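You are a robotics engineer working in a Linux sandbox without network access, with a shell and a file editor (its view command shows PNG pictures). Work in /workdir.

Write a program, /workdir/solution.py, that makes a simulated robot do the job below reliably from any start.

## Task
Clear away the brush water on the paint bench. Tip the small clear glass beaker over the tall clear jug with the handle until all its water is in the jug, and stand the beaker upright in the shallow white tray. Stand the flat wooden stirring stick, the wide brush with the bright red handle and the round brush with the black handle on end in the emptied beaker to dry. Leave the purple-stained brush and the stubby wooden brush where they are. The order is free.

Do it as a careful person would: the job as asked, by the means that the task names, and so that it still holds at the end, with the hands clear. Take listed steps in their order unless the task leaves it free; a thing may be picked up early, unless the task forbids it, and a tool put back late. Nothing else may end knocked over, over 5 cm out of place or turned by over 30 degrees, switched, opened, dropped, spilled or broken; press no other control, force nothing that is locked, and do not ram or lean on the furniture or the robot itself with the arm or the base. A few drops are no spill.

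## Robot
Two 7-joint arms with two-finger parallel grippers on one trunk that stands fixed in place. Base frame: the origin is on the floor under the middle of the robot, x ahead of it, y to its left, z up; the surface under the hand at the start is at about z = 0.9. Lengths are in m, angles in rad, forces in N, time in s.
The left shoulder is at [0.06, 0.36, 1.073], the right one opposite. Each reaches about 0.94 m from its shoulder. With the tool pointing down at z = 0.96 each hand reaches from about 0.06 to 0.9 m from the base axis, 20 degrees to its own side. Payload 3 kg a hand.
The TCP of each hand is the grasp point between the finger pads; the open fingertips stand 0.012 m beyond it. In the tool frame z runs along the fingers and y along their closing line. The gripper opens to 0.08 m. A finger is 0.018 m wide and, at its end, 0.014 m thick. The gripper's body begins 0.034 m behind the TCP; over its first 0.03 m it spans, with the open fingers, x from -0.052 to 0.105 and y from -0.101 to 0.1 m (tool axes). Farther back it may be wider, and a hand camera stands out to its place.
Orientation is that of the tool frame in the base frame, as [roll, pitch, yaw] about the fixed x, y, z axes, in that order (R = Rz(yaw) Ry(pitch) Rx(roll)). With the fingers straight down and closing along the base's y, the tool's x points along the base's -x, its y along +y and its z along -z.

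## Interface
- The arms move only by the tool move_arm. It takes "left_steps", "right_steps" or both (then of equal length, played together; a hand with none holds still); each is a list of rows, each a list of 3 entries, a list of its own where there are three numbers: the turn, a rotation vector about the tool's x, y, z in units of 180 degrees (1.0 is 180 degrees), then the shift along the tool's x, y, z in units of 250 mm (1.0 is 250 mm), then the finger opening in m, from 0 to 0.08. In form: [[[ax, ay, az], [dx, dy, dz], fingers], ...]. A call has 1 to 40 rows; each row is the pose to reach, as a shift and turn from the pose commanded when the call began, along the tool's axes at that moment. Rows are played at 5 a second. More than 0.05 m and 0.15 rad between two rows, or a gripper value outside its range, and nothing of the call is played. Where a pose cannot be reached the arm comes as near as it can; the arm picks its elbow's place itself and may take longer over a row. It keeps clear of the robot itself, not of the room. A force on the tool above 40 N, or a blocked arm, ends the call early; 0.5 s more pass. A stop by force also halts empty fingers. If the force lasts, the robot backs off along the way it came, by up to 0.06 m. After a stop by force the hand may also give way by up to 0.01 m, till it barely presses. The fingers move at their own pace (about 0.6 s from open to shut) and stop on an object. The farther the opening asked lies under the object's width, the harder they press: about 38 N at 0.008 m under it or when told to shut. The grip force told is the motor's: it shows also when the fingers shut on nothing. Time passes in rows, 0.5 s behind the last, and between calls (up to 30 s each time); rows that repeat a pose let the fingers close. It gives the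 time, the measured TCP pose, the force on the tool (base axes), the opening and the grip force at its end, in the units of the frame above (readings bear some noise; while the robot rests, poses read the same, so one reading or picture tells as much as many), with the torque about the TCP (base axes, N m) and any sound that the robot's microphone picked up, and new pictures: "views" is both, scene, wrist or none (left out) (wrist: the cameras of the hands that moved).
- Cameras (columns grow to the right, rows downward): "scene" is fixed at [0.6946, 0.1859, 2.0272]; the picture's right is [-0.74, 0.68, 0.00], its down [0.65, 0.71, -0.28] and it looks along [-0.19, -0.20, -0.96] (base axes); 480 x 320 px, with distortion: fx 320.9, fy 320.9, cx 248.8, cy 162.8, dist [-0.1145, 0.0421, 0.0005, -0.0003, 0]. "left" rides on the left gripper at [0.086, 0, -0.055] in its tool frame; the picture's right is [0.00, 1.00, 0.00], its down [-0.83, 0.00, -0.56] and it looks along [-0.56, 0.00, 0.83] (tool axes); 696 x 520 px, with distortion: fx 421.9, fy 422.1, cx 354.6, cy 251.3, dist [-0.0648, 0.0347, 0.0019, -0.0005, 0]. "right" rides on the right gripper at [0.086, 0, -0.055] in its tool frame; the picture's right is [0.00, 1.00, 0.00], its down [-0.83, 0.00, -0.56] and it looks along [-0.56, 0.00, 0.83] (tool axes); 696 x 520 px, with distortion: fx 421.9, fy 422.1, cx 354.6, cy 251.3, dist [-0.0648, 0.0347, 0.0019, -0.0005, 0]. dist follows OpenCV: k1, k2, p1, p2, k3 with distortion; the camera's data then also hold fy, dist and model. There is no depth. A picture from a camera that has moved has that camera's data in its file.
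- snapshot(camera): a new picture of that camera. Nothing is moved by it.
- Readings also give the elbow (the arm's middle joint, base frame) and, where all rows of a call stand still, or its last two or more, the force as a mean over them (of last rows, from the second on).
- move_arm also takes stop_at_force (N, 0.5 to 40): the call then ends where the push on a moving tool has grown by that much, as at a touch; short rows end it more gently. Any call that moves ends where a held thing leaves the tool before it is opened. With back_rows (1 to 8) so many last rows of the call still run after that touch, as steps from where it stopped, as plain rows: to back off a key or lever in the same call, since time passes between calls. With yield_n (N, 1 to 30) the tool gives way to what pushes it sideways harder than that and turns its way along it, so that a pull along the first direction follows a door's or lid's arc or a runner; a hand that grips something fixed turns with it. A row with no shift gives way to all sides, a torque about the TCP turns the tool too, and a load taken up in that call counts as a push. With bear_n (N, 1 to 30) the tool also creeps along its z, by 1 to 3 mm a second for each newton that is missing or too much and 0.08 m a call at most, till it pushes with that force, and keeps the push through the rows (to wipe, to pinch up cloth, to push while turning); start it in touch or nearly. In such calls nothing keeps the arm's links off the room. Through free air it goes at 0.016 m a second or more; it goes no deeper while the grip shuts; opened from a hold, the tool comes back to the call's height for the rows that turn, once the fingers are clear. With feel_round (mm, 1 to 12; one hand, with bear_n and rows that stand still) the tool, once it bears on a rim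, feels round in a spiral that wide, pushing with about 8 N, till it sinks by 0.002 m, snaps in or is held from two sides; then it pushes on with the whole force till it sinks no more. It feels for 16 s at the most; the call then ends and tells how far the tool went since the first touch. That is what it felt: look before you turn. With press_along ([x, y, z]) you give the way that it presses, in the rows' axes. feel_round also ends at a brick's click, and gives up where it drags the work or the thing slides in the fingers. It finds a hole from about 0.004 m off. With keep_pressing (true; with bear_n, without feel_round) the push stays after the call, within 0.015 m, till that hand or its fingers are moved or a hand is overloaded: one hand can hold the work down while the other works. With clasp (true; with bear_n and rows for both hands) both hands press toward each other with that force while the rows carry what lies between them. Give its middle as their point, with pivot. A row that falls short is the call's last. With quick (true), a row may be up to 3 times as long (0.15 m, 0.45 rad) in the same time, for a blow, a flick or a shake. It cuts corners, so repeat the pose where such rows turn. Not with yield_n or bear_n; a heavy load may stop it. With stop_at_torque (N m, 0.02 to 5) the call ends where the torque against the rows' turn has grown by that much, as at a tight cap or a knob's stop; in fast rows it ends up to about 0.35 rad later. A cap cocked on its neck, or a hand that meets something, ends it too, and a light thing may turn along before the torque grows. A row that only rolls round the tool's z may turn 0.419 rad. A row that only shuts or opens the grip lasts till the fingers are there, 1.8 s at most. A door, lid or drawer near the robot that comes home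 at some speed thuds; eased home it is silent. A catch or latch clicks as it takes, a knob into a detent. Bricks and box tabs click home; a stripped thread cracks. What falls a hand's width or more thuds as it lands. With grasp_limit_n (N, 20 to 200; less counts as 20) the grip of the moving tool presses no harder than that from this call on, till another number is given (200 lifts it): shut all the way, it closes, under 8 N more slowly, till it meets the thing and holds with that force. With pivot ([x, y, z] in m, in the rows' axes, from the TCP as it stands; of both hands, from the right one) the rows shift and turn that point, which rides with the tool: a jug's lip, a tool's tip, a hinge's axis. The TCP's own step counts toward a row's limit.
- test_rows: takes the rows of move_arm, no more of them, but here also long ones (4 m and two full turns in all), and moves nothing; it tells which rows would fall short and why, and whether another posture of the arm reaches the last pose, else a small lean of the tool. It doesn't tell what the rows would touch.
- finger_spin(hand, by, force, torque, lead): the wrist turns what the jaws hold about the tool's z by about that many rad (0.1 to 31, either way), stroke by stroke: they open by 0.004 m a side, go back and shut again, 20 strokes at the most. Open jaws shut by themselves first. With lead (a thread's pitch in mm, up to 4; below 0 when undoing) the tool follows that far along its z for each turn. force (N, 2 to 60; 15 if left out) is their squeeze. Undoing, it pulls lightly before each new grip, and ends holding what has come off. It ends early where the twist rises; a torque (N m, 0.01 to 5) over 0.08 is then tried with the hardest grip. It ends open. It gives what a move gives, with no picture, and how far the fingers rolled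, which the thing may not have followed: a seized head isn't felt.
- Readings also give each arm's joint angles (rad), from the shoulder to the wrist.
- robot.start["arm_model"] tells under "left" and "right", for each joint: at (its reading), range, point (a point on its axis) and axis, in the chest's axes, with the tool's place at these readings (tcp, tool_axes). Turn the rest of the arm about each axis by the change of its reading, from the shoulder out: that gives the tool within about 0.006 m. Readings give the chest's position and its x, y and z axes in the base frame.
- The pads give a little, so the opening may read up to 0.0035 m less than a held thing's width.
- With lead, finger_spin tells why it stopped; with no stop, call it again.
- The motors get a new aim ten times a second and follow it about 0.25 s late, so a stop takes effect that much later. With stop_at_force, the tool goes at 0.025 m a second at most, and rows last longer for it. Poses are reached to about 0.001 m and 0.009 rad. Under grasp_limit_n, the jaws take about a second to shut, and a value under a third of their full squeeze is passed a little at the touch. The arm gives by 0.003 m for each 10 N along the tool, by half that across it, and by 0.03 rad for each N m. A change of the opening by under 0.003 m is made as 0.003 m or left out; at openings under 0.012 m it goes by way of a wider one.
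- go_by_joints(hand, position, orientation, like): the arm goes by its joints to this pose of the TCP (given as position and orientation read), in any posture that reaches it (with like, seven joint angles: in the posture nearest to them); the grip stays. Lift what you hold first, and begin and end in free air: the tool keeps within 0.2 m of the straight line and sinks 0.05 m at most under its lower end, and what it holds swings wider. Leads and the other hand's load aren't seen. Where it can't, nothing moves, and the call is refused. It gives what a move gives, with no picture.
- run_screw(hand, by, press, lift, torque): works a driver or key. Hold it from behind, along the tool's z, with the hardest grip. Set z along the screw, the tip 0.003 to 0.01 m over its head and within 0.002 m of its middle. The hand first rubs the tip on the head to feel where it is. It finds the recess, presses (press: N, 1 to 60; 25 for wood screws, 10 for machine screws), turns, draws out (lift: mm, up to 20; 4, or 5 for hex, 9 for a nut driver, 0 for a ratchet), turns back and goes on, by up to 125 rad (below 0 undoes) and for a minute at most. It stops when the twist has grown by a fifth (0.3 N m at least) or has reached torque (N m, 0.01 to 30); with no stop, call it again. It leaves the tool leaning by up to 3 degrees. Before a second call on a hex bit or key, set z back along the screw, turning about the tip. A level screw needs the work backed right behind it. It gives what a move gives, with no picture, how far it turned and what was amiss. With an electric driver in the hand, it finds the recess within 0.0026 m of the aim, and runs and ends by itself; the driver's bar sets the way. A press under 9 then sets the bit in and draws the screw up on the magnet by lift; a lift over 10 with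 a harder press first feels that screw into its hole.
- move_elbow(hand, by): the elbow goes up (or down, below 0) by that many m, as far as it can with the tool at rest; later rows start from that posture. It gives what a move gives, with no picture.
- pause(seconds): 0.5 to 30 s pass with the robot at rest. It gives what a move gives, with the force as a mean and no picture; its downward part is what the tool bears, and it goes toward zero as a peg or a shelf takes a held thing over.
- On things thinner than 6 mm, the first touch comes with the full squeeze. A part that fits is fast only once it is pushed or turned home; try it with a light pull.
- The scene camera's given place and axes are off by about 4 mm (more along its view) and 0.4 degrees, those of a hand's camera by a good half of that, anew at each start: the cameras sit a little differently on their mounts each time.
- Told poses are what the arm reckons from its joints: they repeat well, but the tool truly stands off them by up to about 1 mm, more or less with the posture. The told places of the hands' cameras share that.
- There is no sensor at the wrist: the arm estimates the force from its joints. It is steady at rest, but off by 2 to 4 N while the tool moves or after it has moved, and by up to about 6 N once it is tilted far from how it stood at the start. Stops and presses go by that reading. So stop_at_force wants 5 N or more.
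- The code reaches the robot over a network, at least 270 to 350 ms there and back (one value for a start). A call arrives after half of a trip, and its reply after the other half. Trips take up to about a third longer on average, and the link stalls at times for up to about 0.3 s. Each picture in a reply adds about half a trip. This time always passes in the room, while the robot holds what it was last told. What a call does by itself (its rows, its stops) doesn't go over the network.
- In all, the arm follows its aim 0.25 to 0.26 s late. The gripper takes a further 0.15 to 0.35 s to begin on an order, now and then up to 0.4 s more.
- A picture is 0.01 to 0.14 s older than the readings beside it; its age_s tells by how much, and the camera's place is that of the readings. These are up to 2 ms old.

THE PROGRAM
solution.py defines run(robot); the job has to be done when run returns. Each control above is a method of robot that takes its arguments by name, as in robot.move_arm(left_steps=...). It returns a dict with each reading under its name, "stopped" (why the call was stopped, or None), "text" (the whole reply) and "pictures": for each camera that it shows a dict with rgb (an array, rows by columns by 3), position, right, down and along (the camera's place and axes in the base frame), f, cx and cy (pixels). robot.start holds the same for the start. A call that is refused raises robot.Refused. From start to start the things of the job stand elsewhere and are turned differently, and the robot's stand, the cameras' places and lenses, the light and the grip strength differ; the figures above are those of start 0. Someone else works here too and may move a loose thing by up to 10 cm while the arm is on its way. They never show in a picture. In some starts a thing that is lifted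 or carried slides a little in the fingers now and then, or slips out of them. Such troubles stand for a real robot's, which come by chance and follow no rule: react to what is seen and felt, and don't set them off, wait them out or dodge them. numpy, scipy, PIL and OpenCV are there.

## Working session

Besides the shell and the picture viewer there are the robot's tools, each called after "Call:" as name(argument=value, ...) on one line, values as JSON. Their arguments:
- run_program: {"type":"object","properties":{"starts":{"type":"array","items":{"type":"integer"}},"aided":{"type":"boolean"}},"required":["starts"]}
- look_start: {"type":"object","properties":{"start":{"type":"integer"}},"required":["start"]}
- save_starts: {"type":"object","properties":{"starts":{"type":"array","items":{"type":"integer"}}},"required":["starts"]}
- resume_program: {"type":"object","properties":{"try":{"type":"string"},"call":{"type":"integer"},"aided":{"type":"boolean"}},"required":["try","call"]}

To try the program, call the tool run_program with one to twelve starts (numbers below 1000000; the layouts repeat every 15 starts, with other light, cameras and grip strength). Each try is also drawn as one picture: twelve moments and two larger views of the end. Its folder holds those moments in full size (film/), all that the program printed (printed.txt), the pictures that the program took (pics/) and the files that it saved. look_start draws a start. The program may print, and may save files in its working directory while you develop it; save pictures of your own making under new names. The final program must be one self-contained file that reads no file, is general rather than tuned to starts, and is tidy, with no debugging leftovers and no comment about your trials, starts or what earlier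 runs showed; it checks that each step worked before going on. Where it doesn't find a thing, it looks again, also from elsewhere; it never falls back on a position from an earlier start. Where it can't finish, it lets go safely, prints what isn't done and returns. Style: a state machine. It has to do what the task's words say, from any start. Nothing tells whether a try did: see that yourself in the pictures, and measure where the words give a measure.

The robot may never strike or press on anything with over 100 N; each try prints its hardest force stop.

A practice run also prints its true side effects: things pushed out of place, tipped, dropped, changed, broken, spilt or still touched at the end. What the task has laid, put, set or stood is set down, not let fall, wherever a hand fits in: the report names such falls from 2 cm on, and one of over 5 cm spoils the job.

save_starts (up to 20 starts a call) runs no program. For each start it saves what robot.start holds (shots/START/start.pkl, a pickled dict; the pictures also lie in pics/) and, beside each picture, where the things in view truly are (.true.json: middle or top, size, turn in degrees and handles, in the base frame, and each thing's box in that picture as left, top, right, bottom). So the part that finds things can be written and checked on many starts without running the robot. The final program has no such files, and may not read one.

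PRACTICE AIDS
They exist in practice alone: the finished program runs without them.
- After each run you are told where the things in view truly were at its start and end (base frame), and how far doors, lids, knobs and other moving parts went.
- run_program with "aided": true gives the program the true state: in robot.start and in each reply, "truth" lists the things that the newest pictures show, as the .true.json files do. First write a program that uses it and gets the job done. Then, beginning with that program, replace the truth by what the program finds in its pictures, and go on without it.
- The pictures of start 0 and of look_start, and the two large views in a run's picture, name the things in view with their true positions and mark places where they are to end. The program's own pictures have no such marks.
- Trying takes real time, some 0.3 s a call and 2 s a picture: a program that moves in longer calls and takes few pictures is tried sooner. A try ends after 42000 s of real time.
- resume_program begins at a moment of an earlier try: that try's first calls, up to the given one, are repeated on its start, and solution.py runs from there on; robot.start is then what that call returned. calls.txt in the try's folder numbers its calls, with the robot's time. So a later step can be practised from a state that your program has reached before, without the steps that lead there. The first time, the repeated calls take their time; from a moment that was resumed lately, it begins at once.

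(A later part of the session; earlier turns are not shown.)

```bash
cd /workdir/dev; cat p5_plan.py
```

```text
# ---------------------------------------------------------------- planning

# grip is the tool's pose in the frame of the thing. route is a row of poses of the thing, so the
# tool follows route @ grip; at route[ready] the hand waits while the cameras take a last look.
# A relay only takes a rod to where it can be gripped better.
Move = namedtuple("Move", "cost hand grip route ready postures relay", defaults=[False])
Hold = namedtuple("Hold", "hand name grip")

FLARE = np.arctan((BEAKER.rim - BEAKER.foot) / BEAKER.height)
CARRY_HEIGHT = TABLE + JUG.height + 0.025
POUR_TILTS = np.radians([0, 12, 24, 35, 47, 59, 71, 83, 95, 106, 116])
HEADINGS = np.radians(np.arange(0, 360, 15))
SHELF = (0.93, 1.22)                    # nothing goes beyond this x above this z
PARKING = np.array([-0.6, -0.45, 0.0, 1.9, 0.0, 1.65, -0.8])    # high up and out to the arm's own side
AMPLE = 0.04                            # clearances are not told beyond this


def pinches():
    """Grips on the beaker's wall, with the tool tilted along the wall toward the beaker's x."""
    forward = np.array([1.0, 0.0, 0.0])
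    for tilt, side in itertools.product(np.radians((24, 35)), (1, -1)):
        out = np.array([0.0, side, 0.0])
        down = -np.cos(FLARE) * UP - np.sin(FLARE) * out
        depth = 0.034 * np.cos(tilt) - 0.024 * np.sin(tilt) - 0.005
        place = out * (BEAKER.rim - 0.002) + UP * BEAKER.height + down * depth + forward * 0.002
        yield 2 * tilt, pose(axes_from(down * np.cos(tilt) + forward * np.sin(tilt), -forward), place)


def rod_grip(rod, mark, tilt, camera):
    """A grip across a lying rod, the tool tilted toward its lower end and the camera toward +x or -x."""
    lowest = 0.012 * np.cos(tilt) + 0.009 * abs(np.sin(tilt))
    return pose(axes_from((-np.sin(tilt), 0, -np.cos(tilt)), (camera, 0, 0)),
                (mark + 0.004 * np.sin(tilt), 0, lowest + 0.001 - rod.thickness / 2))


def standing_grips(rod):
    """Grips, with their costs, that leave enough of the rod below the hand."""
    flat = rod.handle == rod.length
    styles = ((0, 1, 0.0), (22, -1, 2.5)) if flat else ((25, -1, 0.0), (35, -1, 0.6), (8, 1, 0.8))
    for (i, mark), (tilt, camera, cost) in itertools.product(enumerate(rod.grips), styles):
        yield cost + 0.6 * i, rod_grip(rod, mark, np.radians(tilt), camera)


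def lattice(boxes, spacing):
    return np.concatenate([np.column_stack(combinations(*(
        np.linspace(a, b, int((b - a) / spacing) + 2) for a, b in zip(low, high)))) for low, high in boxes])


def ball_gaps(solid, obstacles):
    """For each ball of the solid, the gap to the nearest of the obstacles."""
    distance, nearest = cKDTree(obstacles[:, :3]).query(solid[..., :3], distance_upper_bound=0.3)
    return np.minimum(distance - np.append(obstacles[:, 3], 0)[nearest] - solid[..., 3], 0.1)


def hand_gaps(tools, opening, obstacles):
    """For each tool pose, the gap between the hand and the nearest of the obstacles."""
    boxes = np.array([box for box in hand_boxes(opening) if box[1][1] > 0])
    low, high = boxes[:, 0].min(0) - AMPLE, boxes[:, 1].max(0) + AMPLE
    gaps = np.full(len(tools), AMPLE)
    for start in range(0, len(tools), 400):
        local = apply(np.linalg.inv(tools[start:start + 400]), obstacles[:, :3])
        which, ball = np.nonzero(((local > low) & (local < high)).all(-1))
        points = local[which, ball, None]
        points[..., 1] = abs(points[..., 1])
        outside = np.maximum(np.maximum(boxes[:, 0] - points, points - boxes[:, 1]), 0)
        np.minimum.at(gaps, start + which, np.linalg.norm(outside, axis=-1).min(-1) - obstacles[ball, 3])
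    return gaps


def squeeze(gaps, wanted):
    return (np.maximum(wanted - gaps, 0) / wanted) ** 2


def cheapest(moves, purpose):
    if not moves:
        raise Trouble(f"there is no clear way to {purpose}")
    return min(moves, key=lambda move: move.cost)


class Planner:
    """Tries out many ways of doing a step on the models of bench and arms, and picks the easiest."""

    def __init__(self, rig, bench):
        self.rig, self.bench = rig, bench
        self.failed = []    # tool poses at which moves have gone wrong

    def room(self, hand, postures, opening, obstacles, load=None):
        """For each posture, the arm's clearance and its depth in the clutter."""
        arm = self.rig.arms[hand]
        tools, rounded = arm.tools(postures), arm.links(postures)[:, 3:]
        if load is not None:
            rounded = np.concatenate([rounded, carried(tools, load)], 1)
        skin = carried(tools, balls(lattice(hand_boxes(opening), 0.03), 0.002))
        whole = np.concatenate([rounded, skin], 1)
        shelf = np.maximum(SHELF[0] - whole[..., 0], SHELF[1] - whole[..., 2]) - whole[..., 3]
        clearance = np.min([hand_gaps(tools, opening, obstacles), ball_gaps(rounded, obstacles).min(1),
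                            shelf.min(1)], 0)
        return clearance, self.bench.depth_in_clutter(whole).max(1)

    def moves(self, hand, grips, routes, costs, ready, without, count=1, start=None, load=None):
        """The best few of these routes that the arm can follow, from any posture or from the one given."""
        arm, paths = self.rig.arms[hand], routes @ np.reshape(grips, (-1, 1, 4, 4))
        grips, costs = np.broadcast_to(grips, (len(routes), 4, 4)), costs + np.zeros(len(routes))
        wrists = paths[..., :3, 3] - 0.207 * paths[..., :3, 2]
        tried = np.flatnonzero((np.linalg.norm(wrists - SHOULDERS[hand], axis=-1).max(1) < 0.81) & (costs < np.inf))
        if not len(tried):
            return []
        postures, followed = arm.follow(arm.solve(paths[tried, 0]) if start is None else start, paths[tried])
        costs = costs[tried] + arm.strain(postures).max(1)
        costs += 0.15 * abs(postures[:, ready] - self.rig.posture(hand)).max(1)
        for tool in self.failed:
            distance, angle = gap(paths[tried, ready:], tool)
            costs += 3 * ((distance < 0.012) & (angle < 0.3)).any(1)
        obstacles, found = self.bench.obstacles(*without), []
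        order = np.flatnonzero(followed)[np.argsort(costs[followed])]
        for batch in np.array_split(order, len(order) // 40 + 1):
            if not len(batch) or (len(found) >= count and costs[batch[0]] > found[count - 1].cost):
                break
            room = self.room(hand, postures[batch].reshape(-1, 7), AJAR, obstacles, load)
            clearance, depth = room[0].reshape(len(batch), -1).min(1), room[1].reshape(len(batch), -1).max(1)
            total = costs[batch] + 6 * squeeze(clearance, 0.02) + 150 * depth
            found += [Move(cost, hand, grips[tried[i]], routes[tried[i]], ready, postures[i])
                      for i, cost, clear in zip(batch, total, clearance > 0.001) if clear]
            found.sort(key=lambda move: move.cost)
        return found[:count]

    def picks(self, hand, name, grip, poses, rises, cost, count):
        """Ways to come at a thing from a stand-off, take it with this grip and lift it."""
        back = -0.1 * (poses @ grip)[:, :3, 2]
        near = UP * rises[0] if name == "beaker" else back * rises[0] / 0.1
        routes = np.stack([shifted(poses, by) for by in (back, near, 0, UP * rises[1])], 1)
        return self.moves(hand, grip, routes, cost, 0, (name,), count)

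    def carry(self, hand, grip, beaker, posture, routes, costs, ready):
        """The best of these routes for the held beaker, with an upright way to it put in front."""
        def above(places):
            outward = (places - SHOULDERS[hand]) * (1, 1, 0)
            pull = np.clip(np.linalg.norm(outward, axis=-1, keepdims=True) - 0.76, 0, 0.1)
            return (places - unit(outward) * pull) * (1, 1, 0) + UP * CARRY_HEIGHT

        routes, costs = np.concatenate([routes, routes]), np.tile(costs + np.zeros(len(routes)), 2)
        first = azimuth(beaker[:3, 0])
        sweep = wrap(azimuth(routes[:, 0, :3, 0]) - first)
        sweep[len(sweep) // 2:] -= 2 * np.pi * np.sign(sweep[len(sweep) // 2:])
        shares = np.linspace(0, 1, 11)
        leave, arrive = above(beaker[:3, 3]), above(routes[:, :1, :3, 3])
        lead = upright(leave + (arrive - leave) * shares[:, None], first + sweep[:, None] * shares)
        routes = np.concatenate([np.broadcast_to(beaker, (len(routes), 1, 4, 4)), lead, routes], 1)
        costs = np.where(abs(sweep) < 4.5, costs + 0.2 * abs(sweep), np.inf)
        load = carried(np.linalg.inv(grip), SOLIDS["beaker"][::3])
        return self.moves(hand, grip, routes, costs, ready + 1 + len(shares), ("beaker",), 1, posture, load)

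    def pours(self, hand, grip, beaker, posture):
        """Tipping the beaker toward its x, its lip over the jug's mouth and its wall just clear of the rim."""
        upstream, slope = 0.013, POUR_TILTS + FLARE
        hanging = np.minimum(BEAKER.height * np.cos(slope), (JUG.rim + 0.004 - upstream) / np.tan(slope))
        rise = JUG.height + np.maximum(hanging, 0) + np.interp(POUR_TILTS, (1.5, 2.0), (0.018, 0.026))
        lips = np.outer(rise, UP) - (upstream, 0, 0)
        tilts = turn(np.outer(POUR_TILTS, (0, 1, 0)))
        tipping = pose(tilts, lips - tilts @ (BEAKER.rim, 0, BEAKER.height))
        routes = upright(self.bench.places["jug"][:3, 3], HEADINGS)[:, None] @ tipping
        inward = heading(HEADINGS) @ unit(SHOULDERS[OTHER[hand]] - SHOULDERS[hand])
        return self.carry(hand, grip, beaker, posture, routes, 2 * np.maximum(inward, 0), 0)

    def set_downs(self, hand, grip, beaker, posture, places, costs):
        spot, angle = combinations(np.arange(len(places)), HEADINGS)
        poses = upright(places[spot], angle)
        routes = np.stack([shifted(poses, UP * rise) for rise in (0.1, 0.045, 0.0)], 1)
        return self.carry(hand, grip, beaker, posture, routes, costs[spot], 1)

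    def tray_spots(self):
        """Places in the tray and their costs: near its middle, and within easy reach of both arms."""
        offsets = np.column_stack(combinations((0, -0.03, 0.03), (0, -0.012, 0.012), (TRAY_FLOOR,)))
        places = apply(self.bench.places["tray"], offsets)
        farthest = shoulder_distances(places).max(0)
        costs = 20 * np.hypot(offsets[:, 0], 2 * offsets[:, 1]) + 40 * np.maximum(farthest - 0.8, 0)
        best = np.argsort(costs)[:4]
        return places[best], costs[best]

    def free_spots(self, name, solid, angles):
        """Poses on the bare bench, within reach of both arms and away from other things, and their costs."""
        x, y, angle = combinations(np.arange(0.48, 0.8, 0.02), np.arange(-0.4, 0.4, 0.02), angles)
        poses = upright(np.column_stack([x, y, np.full(len(x), TABLE)]), angle)
        points = carried(poses, solid)
        room = (self.bench.elbow_room(name)[self.bench.grid.index(points)] - points[..., 3]).min(1)
        obstacles = self.bench.obstacles(name)
        tall = np.concatenate([obstacles[obstacles[:, 2] > TABLE + 0.03] * (1, 1, 0, 1), [(9, 9, 0, 0)]])
        apart = cKDTree(tall[:, :2]).query(points[..., :2])[0].min(1)
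        farthest = shoulder_distances(points[..., :3]).max((0, 2))
        costs = 4 * squeeze(room, 0.04) + 4 * squeeze(apart, 0.13) + 30 * np.maximum(farthest - 0.74, 0)
        best = [i for i in np.argsort(costs) if room[i] > 0.004][:6 * len(angles)]
        if not best:
            raise Trouble("there is no free place on the bench")
        return poses[best], costs[best]

    def take_beaker(self, to_pour):
        """The best pinch, judged also by the pouring and the setting down that it leads to."""
        poses, found = upright(self.bench.places["beaker"][:3, 3], HEADINGS), []
        for hand, (cost, grip) in itertools.product(HANDS, pinches()):
            for pick in self.picks(hand, "beaker", grip, poses, (0.04, 0.05), cost, 2):
                total, state = pick.cost, (pick.route[-1], pick.postures[-1])
                if to_pour:
                    pours = self.pours(hand, grip, *state)
                    if not pours:
                        continue
                    total += pours[0].cost
                    state = pours[0].route[pours[0].ready], pours[0].postures[pours[0].ready]
                endings = self.set_downs(hand, grip, *state, *self.tray_spots()) if "tray" in self.bench.places else []
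                found.append(pick._replace(cost=total + (endings[0].cost if endings else 15)))
        return cheapest(found, "take the beaker")

    def _beaker_state(self, hold):
        return hold.hand, hold.grip, self.rig.tool(hold.hand) @ np.linalg.inv(hold.grip), self.rig.posture(hold.hand)

    def pour(self, hold):
        return cheapest(self.pours(*self._beaker_state(hold)), "pour")

    def place_beaker(self, hold):
        return cheapest(self.set_downs(*self._beaker_state(hold), *self.tray_spots()), "the tray")

    def put_down(self, hold):
        """Leaving the held thing on a free part of the bench."""
        if hold.name == "beaker":
            poses, costs = self.free_spots("beaker", SOLIDS["beaker"][::3], (0.0,))
            return cheapest(self.set_downs(*self._beaker_state(hold), poses[:, :3, 3], costs), "put the beaker down")
        poses, costs = self.free_spots(hold.name, SOLIDS[hold.name][::3], HEADINGS[::2])
        rest = RODS[hold.name].thickness / 2
        routes = np.stack([shifted(poses, UP * (rest + rise)) for rise in (0.12, 0.05, 0.0)], 1)
        return cheapest(self.moves(hold.hand, hold.grip, routes, costs, 1, (hold.name,)), "put it down")

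    def entries(self, name):
        """Routes of a rod from above the beaker to its floor, past the rods already there, and their costs."""
        foot, solid = self.bench.places["beaker"][:3, 3], SOLIDS[name]
        angle, righted, lean, back, aside = combinations(
            HEADINGS, (0, 1), np.radians((14, 20, 26)), (0.02, 0.011, 0.002), (0, -0.009, 0.009, -0.017, 0.017))
        heights = np.linspace(BEAKER.height + 0.018, 0, 5)
        leans = lean[:, None] * (1 - righted[:, None] * heights / heights[0])
        ahead = (1 - righted[:, None]) * heights * np.tan(leans) - back[:, None]
        tips = (foot + heading(angle)[:, None] * ahead[..., None] + (heading(angle + np.pi / 2) * aside[:, None])[:, None]
                + np.outer(heights + BEAKER_FLOOR, UP))
        routes = rod_poses(np.dstack([tips, angle[:, None] + 0 * leans, np.pi / 2 - leans]))
        points = carried(routes, solid[::2])
        share = (points[..., 2] - foot[2]) / BEAKER.height
        wall = BEAKER.foot + (BEAKER.rim - BEAKER.foot) * share - BEAKER_WALL - level_distance(points[..., :3], foot)
        wall = np.hypot(np.maximum(wall, 0), np.maximum(share - 1, 0) * BEAKER.height) - points[..., 3]
        others = self.bench.obstacles(*(self.bench.places.keys() - set(self.bench.standing())), name)
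        costs = (5 * squeeze(wall.min((1, 2)), 0.007) + 5 * squeeze(ball_gaps(points, others).min((1, 2)), 0.009)
                 + 3 * (lean.max() - lean) + 0.2 * righted)
        costs[wall.min((1, 2)) < 0.002] = np.inf
        for other in RODS.keys() & self.bench.places.keys() - {name, *self.bench.standing()}:
            shoulder = min(SHOULDERS.values(), key=lambda at: level_distance(at, self.bench.places[other][:3, 3]))
            costs += 1 - np.cos(angle - azimuth(foot - shoulder))
        groups = np.arange(len(costs)).reshape(2 * len(HEADINGS), -1)
        best = np.take_along_axis(groups, np.argsort(costs[groups])[:, :2], 1).ravel()
        return routes[best], costs[best]

    def insertions(self, hand, name, grip, entries):
        """The entries with the hand above the leaning rod or a little to its side, led in from behind."""
        entry, roll = combinations(np.arange(len(entries[0])), (0.0, -0.3, 0.3, -0.6, 0.6))
        routes = entries[0][entry] @ pose(turn(np.outer(roll, (1, 0, 0))), np.zeros(3))[:, None]
        back = -(routes @ grip)[..., :3, 2]
        lead, leave = shifted(routes[:, 0], 0.07 * back[:, 0] + 0.025 * UP), shifted(routes[:, -1], 0.06 * back[:, -1])
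        routes = np.concatenate([lead[:, None], routes, leave[:, None]], 1)
        return self.moves(hand, grip, routes, entries[1][entry] + 2 * roll ** 2, 1, (name,))

    def stand_rod(self, hold):
        return cheapest(self.insertions(hold.hand, hold.name, hold.grip, self.entries(hold.name)), "the beaker")

    def take_rod(self, name):
        """The best way to take a rod, judged also by the standing up that it leads to."""
        rod, lying = RODS[name], self.bench.places[name]
        reversed_ = lying @ upright((rod.length, 0, 0), np.pi)
        poses = np.array([lying, reversed_] if rod.handle == rod.length else [lying])
        entries, found = self.entries(name), []
        picks = [pick for hand, (cost, grip) in itertools.product(HANDS, standing_grips(rod))
                 for pick in self.picks(hand, name, grip, poses, (0.03, 0.06), cost, 1)]
        for pick in sorted(picks, key=lambda move: move.cost):
            if not found or pick.cost + entries[1].min() < min(move.cost for move in found):
                found += [pick._replace(cost=pick.cost + ending.cost)
                          for ending in self.insertions(pick.hand, name, pick.grip, entries)]
        for hand, mark, camera in itertools.product(HANDS, np.linspace(0.2, 0.8, 5) * rod.length, (1, -1)):
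            grip, cost = rod_grip(rod, mark, 0.0, camera), 12 + 20 * abs(mark - 0.55 * rod.length)
            if not found or cost < min(move.cost for move in found):
                found += [pick._replace(relay=True)
                          for pick in self.picks(hand, name, grip, lying[None], (0.03, 0.06), cost, 1)]
        return cheapest(found, f"take the {rod.name}")

    def route(self, hand, goal, hold):
        """Postures by way of which the arm swings to the goal clear of the bench, and all that it passes."""
        arm, start = self.rig.arms[hand], self.rig.posture(hand)
        raised, lifts = np.array([start, goal]), []
        for rise in (0.08, 0.12):
            targets = shifted(arm.tools(raised), UP * rise)
            for _ in range(8):
                raised = np.clip(arm.nudge(raised, targets), arm.low, arm.high)
            lifts.append(raised)
        lifts = np.array(lifts)
        load = carried(np.linalg.inv(hold.grip), SOLIDS[hold.name][::2]) if hold and hold.hand == hand else None
        obstacles, options = self.bench.obstacles(hold and hold.name), []
        for middle, up, down in itertools.product(([], [PARKING]), range(3), range(3)):
            stops = np.array([start, *lifts[:up, 0], *middle, *lifts[:down, 1][::-1], goal])
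            spans = abs(np.diff(stops, axis=0)).max(1)
            passed = np.concatenate([np.linspace(a, b, int(span / 0.07) + 2) for a, b, span in zip(stops, stops[1:], spans)])
            length = spans.sum() + 0.3 * len(stops)
            if options and length > min(option[0] for option in options):
                continue
            clearance, depth = self.room(hand, passed, self.rig.width(hand), obstacles, load)
            lowest = carried(arm.tools(passed), HAND_BALLS if load is None else np.concatenate([HAND_BALLS, load]))
            clearance = np.minimum(clearance, (lowest[..., 2] - lowest[..., 3]).min(1) - TABLE)
            risks = 10 * squeeze(clearance, AMPLE) + 300 * depth
            if clearance.min() > min(0.008, clearance[[0, -1]].min() - 0.003):
                options.append((length + np.maximum(risks - risks[[0, -1]].max() / 2, 0).sum(), stops[1:], passed))
        if not options:
            raise Trouble(f"the {hand} arm has no clear way")
        return min(options, key=lambda option: option[0])[1:]

    def arm_gaps(self, hand, postures, other_postures):
        """For each posture, the gap to the other arm in any of its postures."""
        mine = self.rig.arms[hand].solid(postures)
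        theirs = self.rig.arms[OTHER[hand]].solid(np.reshape(other_postures, (-1, 7))).reshape(-1, 4)
        return np.min([ball_gaps(mine, theirs[theirs[:, 3] == radius]).min(-1) for radius in set(theirs[:, 3])], 0)

    def viewpoints(self, hand, targets, busy, across=None):
        """Postures, best first, from which the hand's camera sees the targets.

        busy holds the postures that the other arm will pass, first the one that it has when
        the picture is taken. across is a direction to look along, either way, if possible.
        """
        arm = self.rig.arms[hand]
        bearing, rise, roll, distance = combinations(
            np.radians(np.arange(0, 360, 20)), np.radians((32, 46, 62)), np.radians(np.arange(0, 360, 60)),
            (0.3, 0.4, 0.52))
        back = heading(bearing) * np.cos(rise)[:, None] + UP * np.sin(rise)[:, None]
        eyes = targets.mean(0) + back * distance[:, None]
        tools = pose(axes_from(-back, UP) @ turn(np.outer(roll, UP)), eyes) @ np.linalg.inv(EYE)
        postures = arm.solve(tools)
        apart = self.arm_gaps(hand, postures, busy)
        clearance, depth = self.room(hand, postures, WIDE_OPEN, self.bench.obstacles())
        sights = balls(np.linspace(targets + 0 * eyes[:, None], eyes[:, None] + 0 * targets, 12, axis=-2)[:, :, 1:], 0)
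        hidden = ball_gaps(sights, self.rig.arms[OTHER[hand]].solid(busy[0])).min(-1) < 0.005
        change = abs(postures - self.rig.posture(hand)).max(1)
        costs = (0.6 * arm.strain(postures) + 2 * squeeze(apart, 0.1) + 12 * hidden.mean(1) + 300 * depth
                 + 6 * distance + abs(rise - 0.8) + 0.2 * change + 0.8 * (change > 0.15))
        if across is not None:
            costs += 3 * (1 - abs(heading(bearing) @ across))
        usable = np.flatnonzero(arm.reaches(postures, tools) & (apart > 0.04) & (clearance > 0.03))
        return postures[usable[np.argsort(costs[usable])]]
```

```bash
cd /workdir/dev; cat p6_job.py; cat debug.py
```

```text
# ---------------------------------------------------------------- the job

class State(Enum):
    SURVEY = auto()
    CHOOSE = auto()
    TAKE_BEAKER = auto()
    POUR = auto()
    PLACE_BEAKER = auto()
    TAKE_ROD = auto()
    STAND_ROD = auto()
    PUT_DOWN = auto()
    RECOVER = auto()
    INSPECT = auto()
    FINISH = auto()
    DONE = auto()


THINGS = ("jug", "tray", "beaker", *RODS)
# The least scores for a thing to count as seen, and as surely still where it was.
ENOUGH = {"jug": 0.37, "tray": 0.6, "beaker": 0.5, "stick": 0.42, "wide": 0.45, "round": 0.5}
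SURE = {"jug": 0.5, "tray": 0.9, "beaker": 0.6, "stick": 0.55, "wide": 0.6, "round": 0.65}
STANDING, HELD = 0.3, 0.25
# Hand, x, y, z and backward tilt of the tool for pictures that cover the bench.
SURVEY_STOPS = (("left", 0.5, 0.42, 1.28, 0.09), ("left", 0.62, 0.32, 1.24, 0.2), ("right", 0.48, -0.08, 1.28, 0.09),
                ("right", 0.65, -0.22, 1.24, 0.14), ("right", 0.66, -0.45, 1.24, 0.14), ("right", 0.5, -0.52, 1.28, 0.09),
                ("left", 0.62, 0.1, 1.24, 0.09), ("left", 0.48, -0.03, 1.28, 0.09), ("left", 0.48, 0.2, 1.28, 0.09),
                ("right", 0.48, -0.3, 1.28, 0.09))
MAX_TRIES, MAX_SURVEYS, MAX_TROUBLES = 6, 8, 24


class Job:
    """The state machine. Each state is the method of its name and returns the next state."""

    def __init__(self, robot):
        self.rig, self.bench = Rig(robot), Bench()
        self.planner = Planner(self.rig, self.bench)
        self.hold = None        # what a hand has gripped
        self.aim = None         # the thing that is being worked on
        self.way_out = None     # hand and tool poses that lead out of a tight place
        self.emptied = False
        self.missed = Counter()
        self.tries = Counter()

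    def run(self):
        state = State.SURVEY
        while state is not State.DONE:
            self.tries[state] += 1
            try:
                state = getattr(self, state.name.lower())()
            except Trouble as trouble:
                print(f"{state.name}: {trouble}")
                state = State.DONE if state is State.FINISH else State.RECOVER
            if self.tries[State.RECOVER] > MAX_TROUBLES and state is not State.DONE:
                state = State.FINISH
        print("Not done: " + "; ".join(self.undone()) if self.undone() else "The job is done.")

    def undone(self):
        steps = [(self.emptied, "the beaker is not emptied into the jug"),
                 (self.bench.beaker_in_tray(), "the beaker does not stand in the tray")]
        steps += [(name in self.bench.standing(), f"the {rod.name} does not stand in the beaker")
                  for name, rod in RODS.items()]
        return [text for done, text in steps if not done]

    # ------------------------------------------------------------ states

    def survey(self):
        """Looks over the whole bench, each time from somewhat different places."""
        shift = 0.05 * heading(2.4 * self.tries[State.SURVEY]) * (self.tries[State.SURVEY] > 1)
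        views = []
        for hand, x, y, z, tilt in SURVEY_STOPS:
            if self.hold is None or self.hold.hand != hand:
                tool = pose(turn((0, tilt, 0)) @ axes_from(-UP, (-1, 0, 0)), shift + (x, y, z))
                self.travel(hand, self.rig.arms[hand].solve(tool[None])[0])
                views.append(self.rig.look(hand))
        for name in THINGS:
            if self.hold is None or self.hold.name != name:
                self.missed[name] = 0 if self.note(name, self.seek(name, views, AREA)) else self.missed[name] + 1
        self.bench.carve(views)
        return State.CHOOSE

    def choose(self):
        """Picks the next step from what is done and what is known."""
        places, standing = self.bench.places, self.bench.standing()
        lost = [name for name in THINGS if name not in places and self.missed[name] < 3
                and not (self.hold and self.hold.name == name)]
        if lost and self.tries[State.SURVEY] < MAX_SURVEYS:
            return State.SURVEY
        if self.hold:
            return self.carry_on()
        if not (self.emptied and self.bench.beaker_in_tray()):
            self.aim = "beaker"
            needed = {"beaker", "tray" if self.emptied else "jug"}
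            possible = needed <= places.keys() and not standing and self.tries["beaker"] < MAX_TRIES
            return State.TAKE_BEAKER if possible else State.FINISH
        waiting = [name for name in RODS if name in places and name not in standing and self.tries[name] < MAX_TRIES]
        if waiting:
            self.aim = min(waiting, key=lambda name: self.tries[name] // 3)
            return State.TAKE_ROD
        return State.INSPECT if self.tries[State.INSPECT] < 3 else State.FINISH

    def carry_on(self):
        """What is to be done with the thing in the hand."""
        if self.hold.name != "beaker":
            state, anchor = State.STAND_ROD, "beaker"
        else:
            state, anchor = (State.PLACE_BEAKER, "tray") if self.emptied else (State.POUR, "jug")
        self.tries[state, self.hold.name] += 1
        hopeful = anchor in self.bench.places and self.tries[state, self.hold.name] % 4 != 0
        return state if hopeful else State.PUT_DOWN

    def take_beaker(self):
        self.tries["beaker"] += 1
        self.take("beaker", lambda: self.planner.take_beaker(not self.emptied), (0.001, 0.009))
        return self.carry_on()

    def pour(self):
        hand = self.hold.hand
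        move, tools = self.line_up(lambda: self.planner.pour(self.hold), "jug")
        self.way_out = hand, tools[:1]
        self.rig.glide(hand, tools[1:4], 0.02, 0.07)
        self.unmoved("jug", [self.rig.look(side) for side in HANDS])
        self.way_out = hand, tools[3::-1]
        self.rig.glide(hand, tools[4:], 0.01, 0.035)
        self.rig.robot.pause(seconds=2.5)
        views = [self.rig.look(side) for side in HANDS]
        self.check_hold(views)
        drained = (self.rig.tool(hand) @ np.linalg.inv(self.hold.grip))[2, 2] < np.cos(np.radians(100))
        self.rig.glide(hand, tools[::-1], 0.02, 0.08)
        self.way_out = None
        if not drained:
            raise Trouble("the beaker has turned in the fingers and was not tipped far enough")
        self.emptied = True
        return self.carry_on()

    def place_beaker(self):
        self.set_down(*self.line_up(lambda: self.planner.place_beaker(self.hold), "tray"))
        self.confirm("beaker", [self.rig.look(side) for side in HANDS])
        return State.CHOOSE

    def take_rod(self):
        self.tries[self.aim] += 1
        move = self.take(self.aim, lambda: self.planner.take_rod(self.aim), (0.004, 0.021))
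        return State.PUT_DOWN if move.relay else self.carry_on()

    def stand_rod(self):
        hand, name, _ = self.hold
        move, tools = self.line_up(lambda: self.planner.stand_rod(self.hold), "beaker")
        *descent, floor, leave = tools
        self.way_out = hand, [descent[0]]
        self.lower(hand, descent[1:], floor, unit(descent[-1][:3, 3] - floor[:3, 3]))
        self.let_go([leave, shifted(leave, 0.04 * UP + 0.3 * (leave - floor)[:3, 3])])
        views = [self.rig.look(side) for side in HANDS]
        self.confirm("beaker", views)
        if not self.note(name, self.seek_standing(name, views)):
            raise Trouble(f"the {RODS[name].name} is not seen in the beaker")
        return State.CHOOSE

    def put_down(self):
        """Leaves the held thing on the bench, to be taken anew."""
        move = self.planner.put_down(self.hold)
        self.go_to(move)
        self.set_down(move, move.route[move.ready:] @ move.grip)
        return State.CHOOSE

    def recover(self):
        """Gets the hand out of where it is, and finds out whether it still holds its thing."""
        if self.hold and self.rig.width(self.hold.hand) < 0.001:
            self.bench.places.pop(self.hold.name, None)
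            self.hold = None
        if self.way_out:
            (hand, tools), self.way_out = self.way_out, None
            if self.hold is None:
                self.rig.fingers(hand, AJAR)
            self.rig.glide(hand, tools, 0.015, 0.07)
        return State.CHOOSE

    def inspect(self):
        """Looks at the result with both cameras."""
        targets = self.bench.places["beaker"][:3, 3] + np.outer((0.03, 0.13), UP)
        views = []
        for hand in HANDS:
            self.watch(hand, targets, [self.rig.posture(OTHER[hand])])
            views.append(self.rig.look(hand))
        before = self.undone()
        self.confirm("tray", views)
        self.confirm("beaker", views)
        return State.FINISH if self.undone() == before else State.CHOOSE

    def finish(self):
        """Puts down what is still held and draws both arms back."""
        if self.hold:
            self.put_down()
        for hand in HANDS:
            self.travel(hand, PARKING)
        return State.DONE

    # ------------------------------------------------------------ seeing

    def note(self, name, found):
        """Keeps the place of a thing that was found and forgets that of one that was not."""
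        if found:
            self.bench.places[name] = found.pose
        else:
            self.bench.places.pop(name, None)
        return bool(found)

    def seek_standing(self, name, views):
        if "beaker" in self.bench.places and self.emptied:
            found = find_standing_rod(views, RODS[name], self.bench.places["beaker"][:3, 3])
            if found.score > STANDING:
                return found
        return None

    def seek(self, name, views, area):
        """The thing, if it is seen in this area."""
        places = self.bench.places
        if name == "jug":
            found = find_vessel(views, JUG, area)
            found = found._replace(pose=upright(found.pose[:3, 3], jug_handle(views, found.pose[:3, 3])))
        elif name == "tray":
            found = find_tray(views, area)
        elif name == "beaker":
            found = find_vessel(views, BEAKER, area, not_near=places["jug"][:3, 3] if "jug" in places else None)
            if "tray" in places and self.emptied:
                placed = find_vessel(views, BEAKER, area_round(places["tray"][:3, 3], 0.1), True)
                if self.bench.in_tray(placed.pose[:3, 3]) and placed.score > 0.7 * ENOUGH[name]:
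                    return placed
        else:
            found = find_rod(views, RODS[name], area)
            standing = self.seek_standing(name, views)
            if standing and (found.score < SURE[name] or standing.score > found.score):
                return standing
        return found if found.score > ENOUGH[name] else None

    def refit(self, name, views):
        """The thing, fitted to each picture from where it was last seen; fits that agree are averaged."""
        last = self.bench.places[name]
        if name == "tray":
            fits = [fit_tray([view], np.array([*last[:2, 3], azimuth(last[:3, 0])])) for view in views]
        elif name in RODS:
            fits = [fit_rod([view], RODS[name], last) for view in views]
        else:
            shape, in_tray = JUG if name == "jug" else BEAKER, bool(self.bench.in_tray(last[:3, 3]))
            fits = [fit_vessel([view], shape, last[:3, 3], in_tray) for view in views]
            fits = [fit._replace(pose=pose(last[:3, :3], fit.pose[:3, 3])) for fit in fits]
        best = max(fits, key=lambda fit: fit.score)
        agreeing = [fit.pose[:3, 3] for fit in fits
                    if fit is best or (fit.score > 0.7 * best.score and gap(fit.pose, best.pose)[0] < 0.02)]
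        return best._replace(pose=pose(best.pose[:3, :3], np.mean(agreeing, 0)))

    def confirm(self, name, views):
        """Brings a thing's place up to date from close pictures; with the beaker, also what stands in it."""
        found = self.refit(name, views)
        if found.score < SURE[name]:
            moved = self.seek(name, views, area_round(found.pose[:3, 3], 0.2))
            if moved and moved.score > found.score + 0.05:
                found = moved
            elif found.score < 0.6 * ENOUGH[name]:
                found = None
        if not self.note(name, found):
            raise Trouble(f"the {name} is not where it was")
        if name == "beaker":
            for rod in self.bench.standing():
                self.note(rod, self.seek_standing(rod, views))

    def unmoved(self, name, views):
        before = self.bench.places[name]
        self.confirm(name, views)
        if gap(before, self.bench.places[name])[0] > 0.012:
            raise Trouble(f"the {name} has been moved")

    def check_hold(self, views):
        """Makes sure that the thing is still in the hand, and finds how it sits there now."""
        hand, name, grip = self.hold
        if self.rig.width(hand) < 0.001:
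            raise Trouble(f"the {name} has slipped out")
        found = fit_held(views, name, self.rig.tool(hand), grip, self.emptied)
        if found.score > HELD:
            self.hold = Hold(hand, name, np.linalg.inv(found.pose) @ self.rig.tool(hand))

    # ------------------------------------------------------------ moving

    def make_way(self, hand, postures):
        """Parks the other arm if it stands in the way of these postures."""
        other = OTHER[hand]
        if self.planner.arm_gaps(hand, postures, self.rig.posture(other)).min() < 0.025:
            if self.hold and self.hold.hand == other:
                raise Trouble(f"the {other} arm is in the way")
            stops, passed = self.planner.route(other, PARKING, self.hold)
            if self.planner.arm_gaps(other, passed, self.rig.posture(hand)).min() < 0:
                raise Trouble("the arms are in each other's way")
            self.rig.swing(other, stops)

    def travel(self, hand, goal):
        if abs(goal - self.rig.posture(hand)).max() > 0.02:
            stops, passed = self.planner.route(hand, goal, self.hold)
            self.make_way(hand, passed)
            self.rig.swing(hand, stops)

    def watch(self, hand, targets, busy, across=None):
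        """Takes a free hand to where its camera sees the targets, if there is a way past the other arm."""
        for goal in self.planner.viewpoints(hand, targets, busy, across)[:12]:
            if abs(goal - self.rig.posture(hand)).max() < 0.15:
                return
            stops, passed = self.planner.route(hand, goal, self.hold)
            if self.planner.arm_gaps(hand, passed, self.rig.posture(OTHER[hand])).min() > 0.025:
                self.rig.swing(hand, stops)
                return

    def go_to(self, move):
        """Takes the hand to where it waits for the last look; a held beaker stays upright on the way."""
        level = self.hold and self.hold.name == "beaker"
        if not level:
            self.travel(move.hand, move.postures[0])
        self.make_way(move.hand, move.postures)
        if move.ready:
            self.rig.glide(move.hand, move.route[1:move.ready + 1] @ move.grip, 0.02 if level else 0.015, 0.08)

    def line_up(self, plan, anchor):
        """Goes to the start of a move and looks; plans anew until things are as planned.

        Returns the move and the tool poses of the rest of it, corrected by what was seen.
        """
        for _ in range(4):
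            move, before = plan(), self.bench.places[anchor]
            if self.hold is None:
                self.rig.fingers(move.hand, AJAR)
            self.go_to(move)
            if self.hold:
                targets = np.array([before[:3, 3] + 0.02 * UP, before[:3, 3] + 0.08 * UP,
                                    move.route[move.ready, :3, 3] + 0.03 * UP])
                across = self.rig.tool(move.hand)[:3, 1] if self.hold.name in RODS else None
                self.watch(OTHER[move.hand], targets, move.postures[move.ready:], across)
            views = [self.rig.look(move.hand)]
            if self.hold:
                views.append(self.rig.look(OTHER[move.hand]))
                self.check_hold(views)
            self.confirm(anchor, views)
            route = move.route[move.ready:]
            tools = self.bench.places[anchor] @ np.linalg.inv(before) @ route @ (self.hold or move).grip
            distance, angle = gap(tools, route @ move.grip)
            if distance.max() < 0.018 and angle.max() < 0.15:
                return move, tools
        raise Trouble(f"the {anchor} does not stay in place")

    def take(self, name, plan, widths):
        """Grips a thing and lifts it; widths is the range that the fingers must end in."""
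        move, (_, near, grasp, lifted) = self.line_up(plan, name)
        hand = move.hand
        self.way_out = hand, [near, shifted(near, 0.05 * UP)]
        self.rig.glide(hand, [near], 0.015)
        self.unmoved(name, [self.rig.look(hand)])
        self.planner.failed.append(grasp)
        if self.rig.feel(hand, [grasp], 0.004) and gap(self.rig.tool(hand), grasp)[0] > 0.004:
            raise Trouble(f"the hand met something on its way to the {name}")
        if not widths[0] < self.rig.fingers(hand, 0.0) < widths[1]:
            raise Trouble(f"the fingers did not close on the {name}")
        self.planner.failed.pop()
        self.hold = Hold(hand, name, move.grip)
        del self.bench.places[name]
        self.way_out = hand, [lifted]
        self.rig.glide(hand, [shifted(grasp, 0.01 * UP), lifted], 0.008)
        self.way_out = None
        if self.rig.width(hand) < widths[0]:
            raise Trouble(f"the {name} has slipped out")
        return move

    def lower(self, hand, approach, goal, back):
        """Feels the held thing down, against this direction, until it rests at about the goal."""
        touched = self.rig.feel(hand, [*approach, shifted(goal, 0.012 * back)], 0.005)
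        if not touched:
            self.rig.feel(hand, [goal, shifted(goal, -0.008 * back)], 0.002, 5)
        if (self.rig.tool(hand) - goal)[2, 3] > 0.016:
            self.planner.failed.append(goal)
            raise Trouble("the held thing met something on its way down")

    def set_down(self, move, tools):
        hand, name, grip = self.hold
        self.way_out = hand, tools[:1]
        self.lower(hand, tools[:1], tools[-1], UP)
        resting = tools[-1] @ np.linalg.inv(grip)
        self.bench.places[name] = resting if name in RODS else upright(resting[:3, 3])
        self.let_go([shifted(tools[-1], 0.05 * UP), shifted(tools[-1], 0.05 * UP - 0.04 * tools[-1][:3, 2])])

    def let_go(self, way_out):
        hand, self.hold = self.hold.hand, None
        self.way_out = hand, way_out
        self.rig.fingers(hand, AJAR)
        self.rig.glide(hand, way_out, 0.012)
        self.way_out = None


def run(robot):
    Job(robot).run()


# ======== development logging (not part of the final program)
import pickle as _pk, time as _tm, traceback as _tb
_F=open('log.txt','w',buffering=1); _S={'truth':{},'pics':[],'t':0,'state':'','job':None}
np.set_printoptions(precision=1,suppress=True,linewidth=200)
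_N={'glue size beaker':'beaker','water jug':'jug','white paint tray':'tray','stirring stick':'stick','wide wash brush':'wide','big round brush':'round'}
def _log(*a): print(f"{_S['t']:6.1f}",*a,file=_F)
def _cen(t,n):
    if n=='tray': return np.array(t['top'])
    c=np.array(t['centre']); return c-0.022*heading(np.radians(t['yaw'])) if n=='jug' else c
def _err(n,P):
    t=_S['truth'].get(n)
    mid={'beaker':(0,0,.045),'jug':(0,0,.07),'tray':(0,0,.004)}.get(n) or (RODS[n].length/2,0,0); c=apply(P,np.array([mid],float))[0]
    o=f'at {c[0]:.3f},{c[1]:.3f},{c[2]:.3f}'
    if n in RODS: o+=f' az {np.degrees(azimuth(P[:3,0])):.0f} rise {np.degrees(np.arcsin(P[2,0])):.0f}'
    if n=='beaker': o+=f' tilt {np.degrees(np.arccos(min(P[2,2],1))):.0f}'
    return o if t is None else o+f" err {(c-_cen(t,n))*1000} T yaw {t['yaw']} tilt {t.get('tilt')}"
class _Spy:
    def __init__(s,r): s.r=r; s.start=r.start; s.Refused=r.Refused
    def __getattr__(s,k):
        def f(**a):
            r=getattr(s.r,k)(**a); _S['t']=r.get('time',_S['t'])
            if k=='snapshot':
                for t in r.get('truth') or []:
                    n=_N.get(t['name'])
                    if n:
                        o=_S['truth'].get(n); J=_S['job']
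                        if o and np.linalg.norm(_cen(o,n)-_cen(t,n))>.008 and not (J.hold and J.hold.name==n): _log('   TRUTH moved',n,_cen(o,n)*1000,'->',_cen(t,n)*1000,t['yaw'],t.get('tilt'))
                        _S['truth'][n]=t
            else:
                if r.get('stopped'): _log('   STOP',k,r['stopped'][:150])
                for l in r['text'].split('\n'):
                    if 'sound' in l or 'short' in l: _log('   TEXT',l[:200])
            return r
        return f
def _wrap(o,n,after):
    g=o[n] if isinstance(o,dict) else getattr(o,n)
    def f(*a,**k):
        r=g(*a,**k); after(r,*a); return r
    o.__setitem__(n,f) if isinstance(o,dict) else setattr(o,n,f)
_V=View.__init__
def _vi(s,p,solids,wood=None):
    _V(s,p,solids,wood); J=_S['job']; s.n=len(_S['pics'])
    _S['pics'].append(dict(solids=solids,wood=wood,state=_S['state'],truth=dict(_S['truth']),hold=J.hold and tuple(J.hold),places=dict(J.bench.places),aim=J.aim,tools={h:J.rig.tool(h) for h in HANDS},t=_S['t']))
View.__init__=_vi
_ns=lambda v:[x.n for x in v][:3]
_wrap(Job,'refit',lambda r,s,n,v:_log('  refit',n,_ns(v),f'{r.score:.2f}',_err(n,r.pose)))
_wrap(Job,'seek',lambda r,s,n,v,a:_log('  seek',n,_ns(v),r and f'{r.score:.2f} '+_err(n,r.pose)))
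_wrap(globals(),'find_standing_rod',lambda r,v,rod,f:(lambda n:_log('  standing',n,_ns(v),f'{r.score:.2f}',_err(n,r.pose)))([k for k in RODS if RODS[k] is rod][0]))
_wrap(globals(),'fit_held',lambda r,v,n,tool,grip,e:_log('  held',n,_ns(v),f'{r.score:.2f}',_err(n,r.pose),'change',np.array(gap(r.pose,tool@np.linalg.inv(grip)))*(1000,57.3),'| nominal',_err(n,tool@np.linalg.inv(grip)).split('err')[-1].split('T')[0]))
_wrap(Rig,'fingers',lambda r,s,h,o:o==0 and _log('  shut',h,r,s.reading[h+'_finger_force']))
_wrap(Rig,'feel',lambda r,s,h,p,*a:_log('  feel',h,r,(s.tool(h)-p[-1])[:3,3]*1000,s.reading[h+'_contact_force']))
_wrap(Job,'go_to',lambda r,s,m:_log('  move',m.hand,f'cost {m.cost:.1f} az {np.degrees(azimuth(m.route[m.ready+1,:3,0])):.0f} grip',m.grip[:3,3]*1000,f'dq {abs(m.postures[m.ready]-s.rig.posture(m.hand)).max():.2f}'))
def _state(n):
    g=getattr(Job,n)
    def f(s):
        _S['state']=n
        if n!='choose': _log(n.upper(),s.aim)
        try: return g(s)
        except Trouble as e: _log('!!! TROUBLE',e); raise
    setattr(Job,n,f)
for _s in State:
    if _s is not State.DONE: _state(_s.name.lower())
_AM={"left": {"at": [0.38921, -0.1871, 0.13963, 1.65702, 0.02618, 1.66993, 0.52761], "range": [[-2.86234, 2.86234], [-1.72788, 1.72788], [-2.86234, 2.86234], [0.10472, 3.03687], [-2.86234, 2.86234], [-0.57596, 3.12414], [-3.64774, 2.07694]], "point": [[0.06, 0.36, 0.0], [0.06, 0.36, 0.0], [0.0056, 0.3823, 0.3105], [0.0755, 0.3412, 0.3257], [0.3973, 0.1507, 0.4458], [0.3973, 0.1507, 0.4458], [0.4732, 0.1062, 0.3387]], "axis": [[0.0, 0.0, -1.0], [0.3795, 0.9252, 0.0], [0.1722, -0.0706, -0.9825], [0.5023, 0.8643, 0.0259], [-0.8591, 0.5022, -0.099], [0.5047, 0.8633, -0.0002], [0.0001, 0.0001, 1.0]], "slides": [False, False, False, False, False, False, False], "tcp":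 [0.4732, 0.1062, 0.2387], "tool_axes": [[-1.0, 0.0014, 0.0001], [0.0014, 1.0, -0.0001], [-0.0001, -0.0001, -1.0]]}, "right": {"at": [0.10402, -0.25691, 0.08116, 1.45508, 0.02251, 1.94255, 0.19129], "range": [[-2.86234, 2.86234], [-1.72788, 1.72788], [-2.86234, 2.86234], [0.10472, 3.03687], [-2.86234, 2.86234], [-0.57596, 3.12414], [-3.64774, 2.07694]], "point": [[0.06, -0.36, 0.0], [0.06, -0.36, 0.0], [-0.0198, -0.3683, 0.3056], [0.0586, -0.3534, 0.3265], [0.3801, -0.2895, 0.5428], [0.3801, -0.2895, 0.5428], [0.4665, -0.2728, 0.4358]], "axis": [[0.0, 0.0, 1.0], [-0.1039, 0.9946, 0.0], [-0.2526, -0.0264, 0.9672], [-0.1815, 0.9832, -0.0206], [0.9149, 0.1765, 0.3632], [-0.1895, 0.9819, 0.0004], [-0.0001, 0.0004, -1.0]], "slides": [False, False, False, False, False, False, False], "tcp": [0.4665, -0.2728, 0.3358], "tool_axes": [[-1.0, 0.0006, 0.0001], [0.0006, 1.0, 0.0004], [-0.0001, 0.0004, -1.0]]}}
def _resume(J):
    J.emptied=True
    for h in HANDS: J.rig.openings[h]=WIDE_OPEN if J.rig.width(h)>.06 else AJAR
def run(robot):
    t=_tm.time(); spy=_Spy(robot); resumed=robot.start['time']>0
    if resumed: spy.start=dict(robot.start,arm_model=_AM)
    _S['job']=J=Job(spy)
    if resumed: _resume(J)
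    try: J.run()
    except Exception: _log(_tb.format_exc()); raise
    finally: _log('END',J.undone(),f'real {_tm.time()-t:.0f}s'); _pk.dump(_S['pics'],open('views.pkl','wb'))
```

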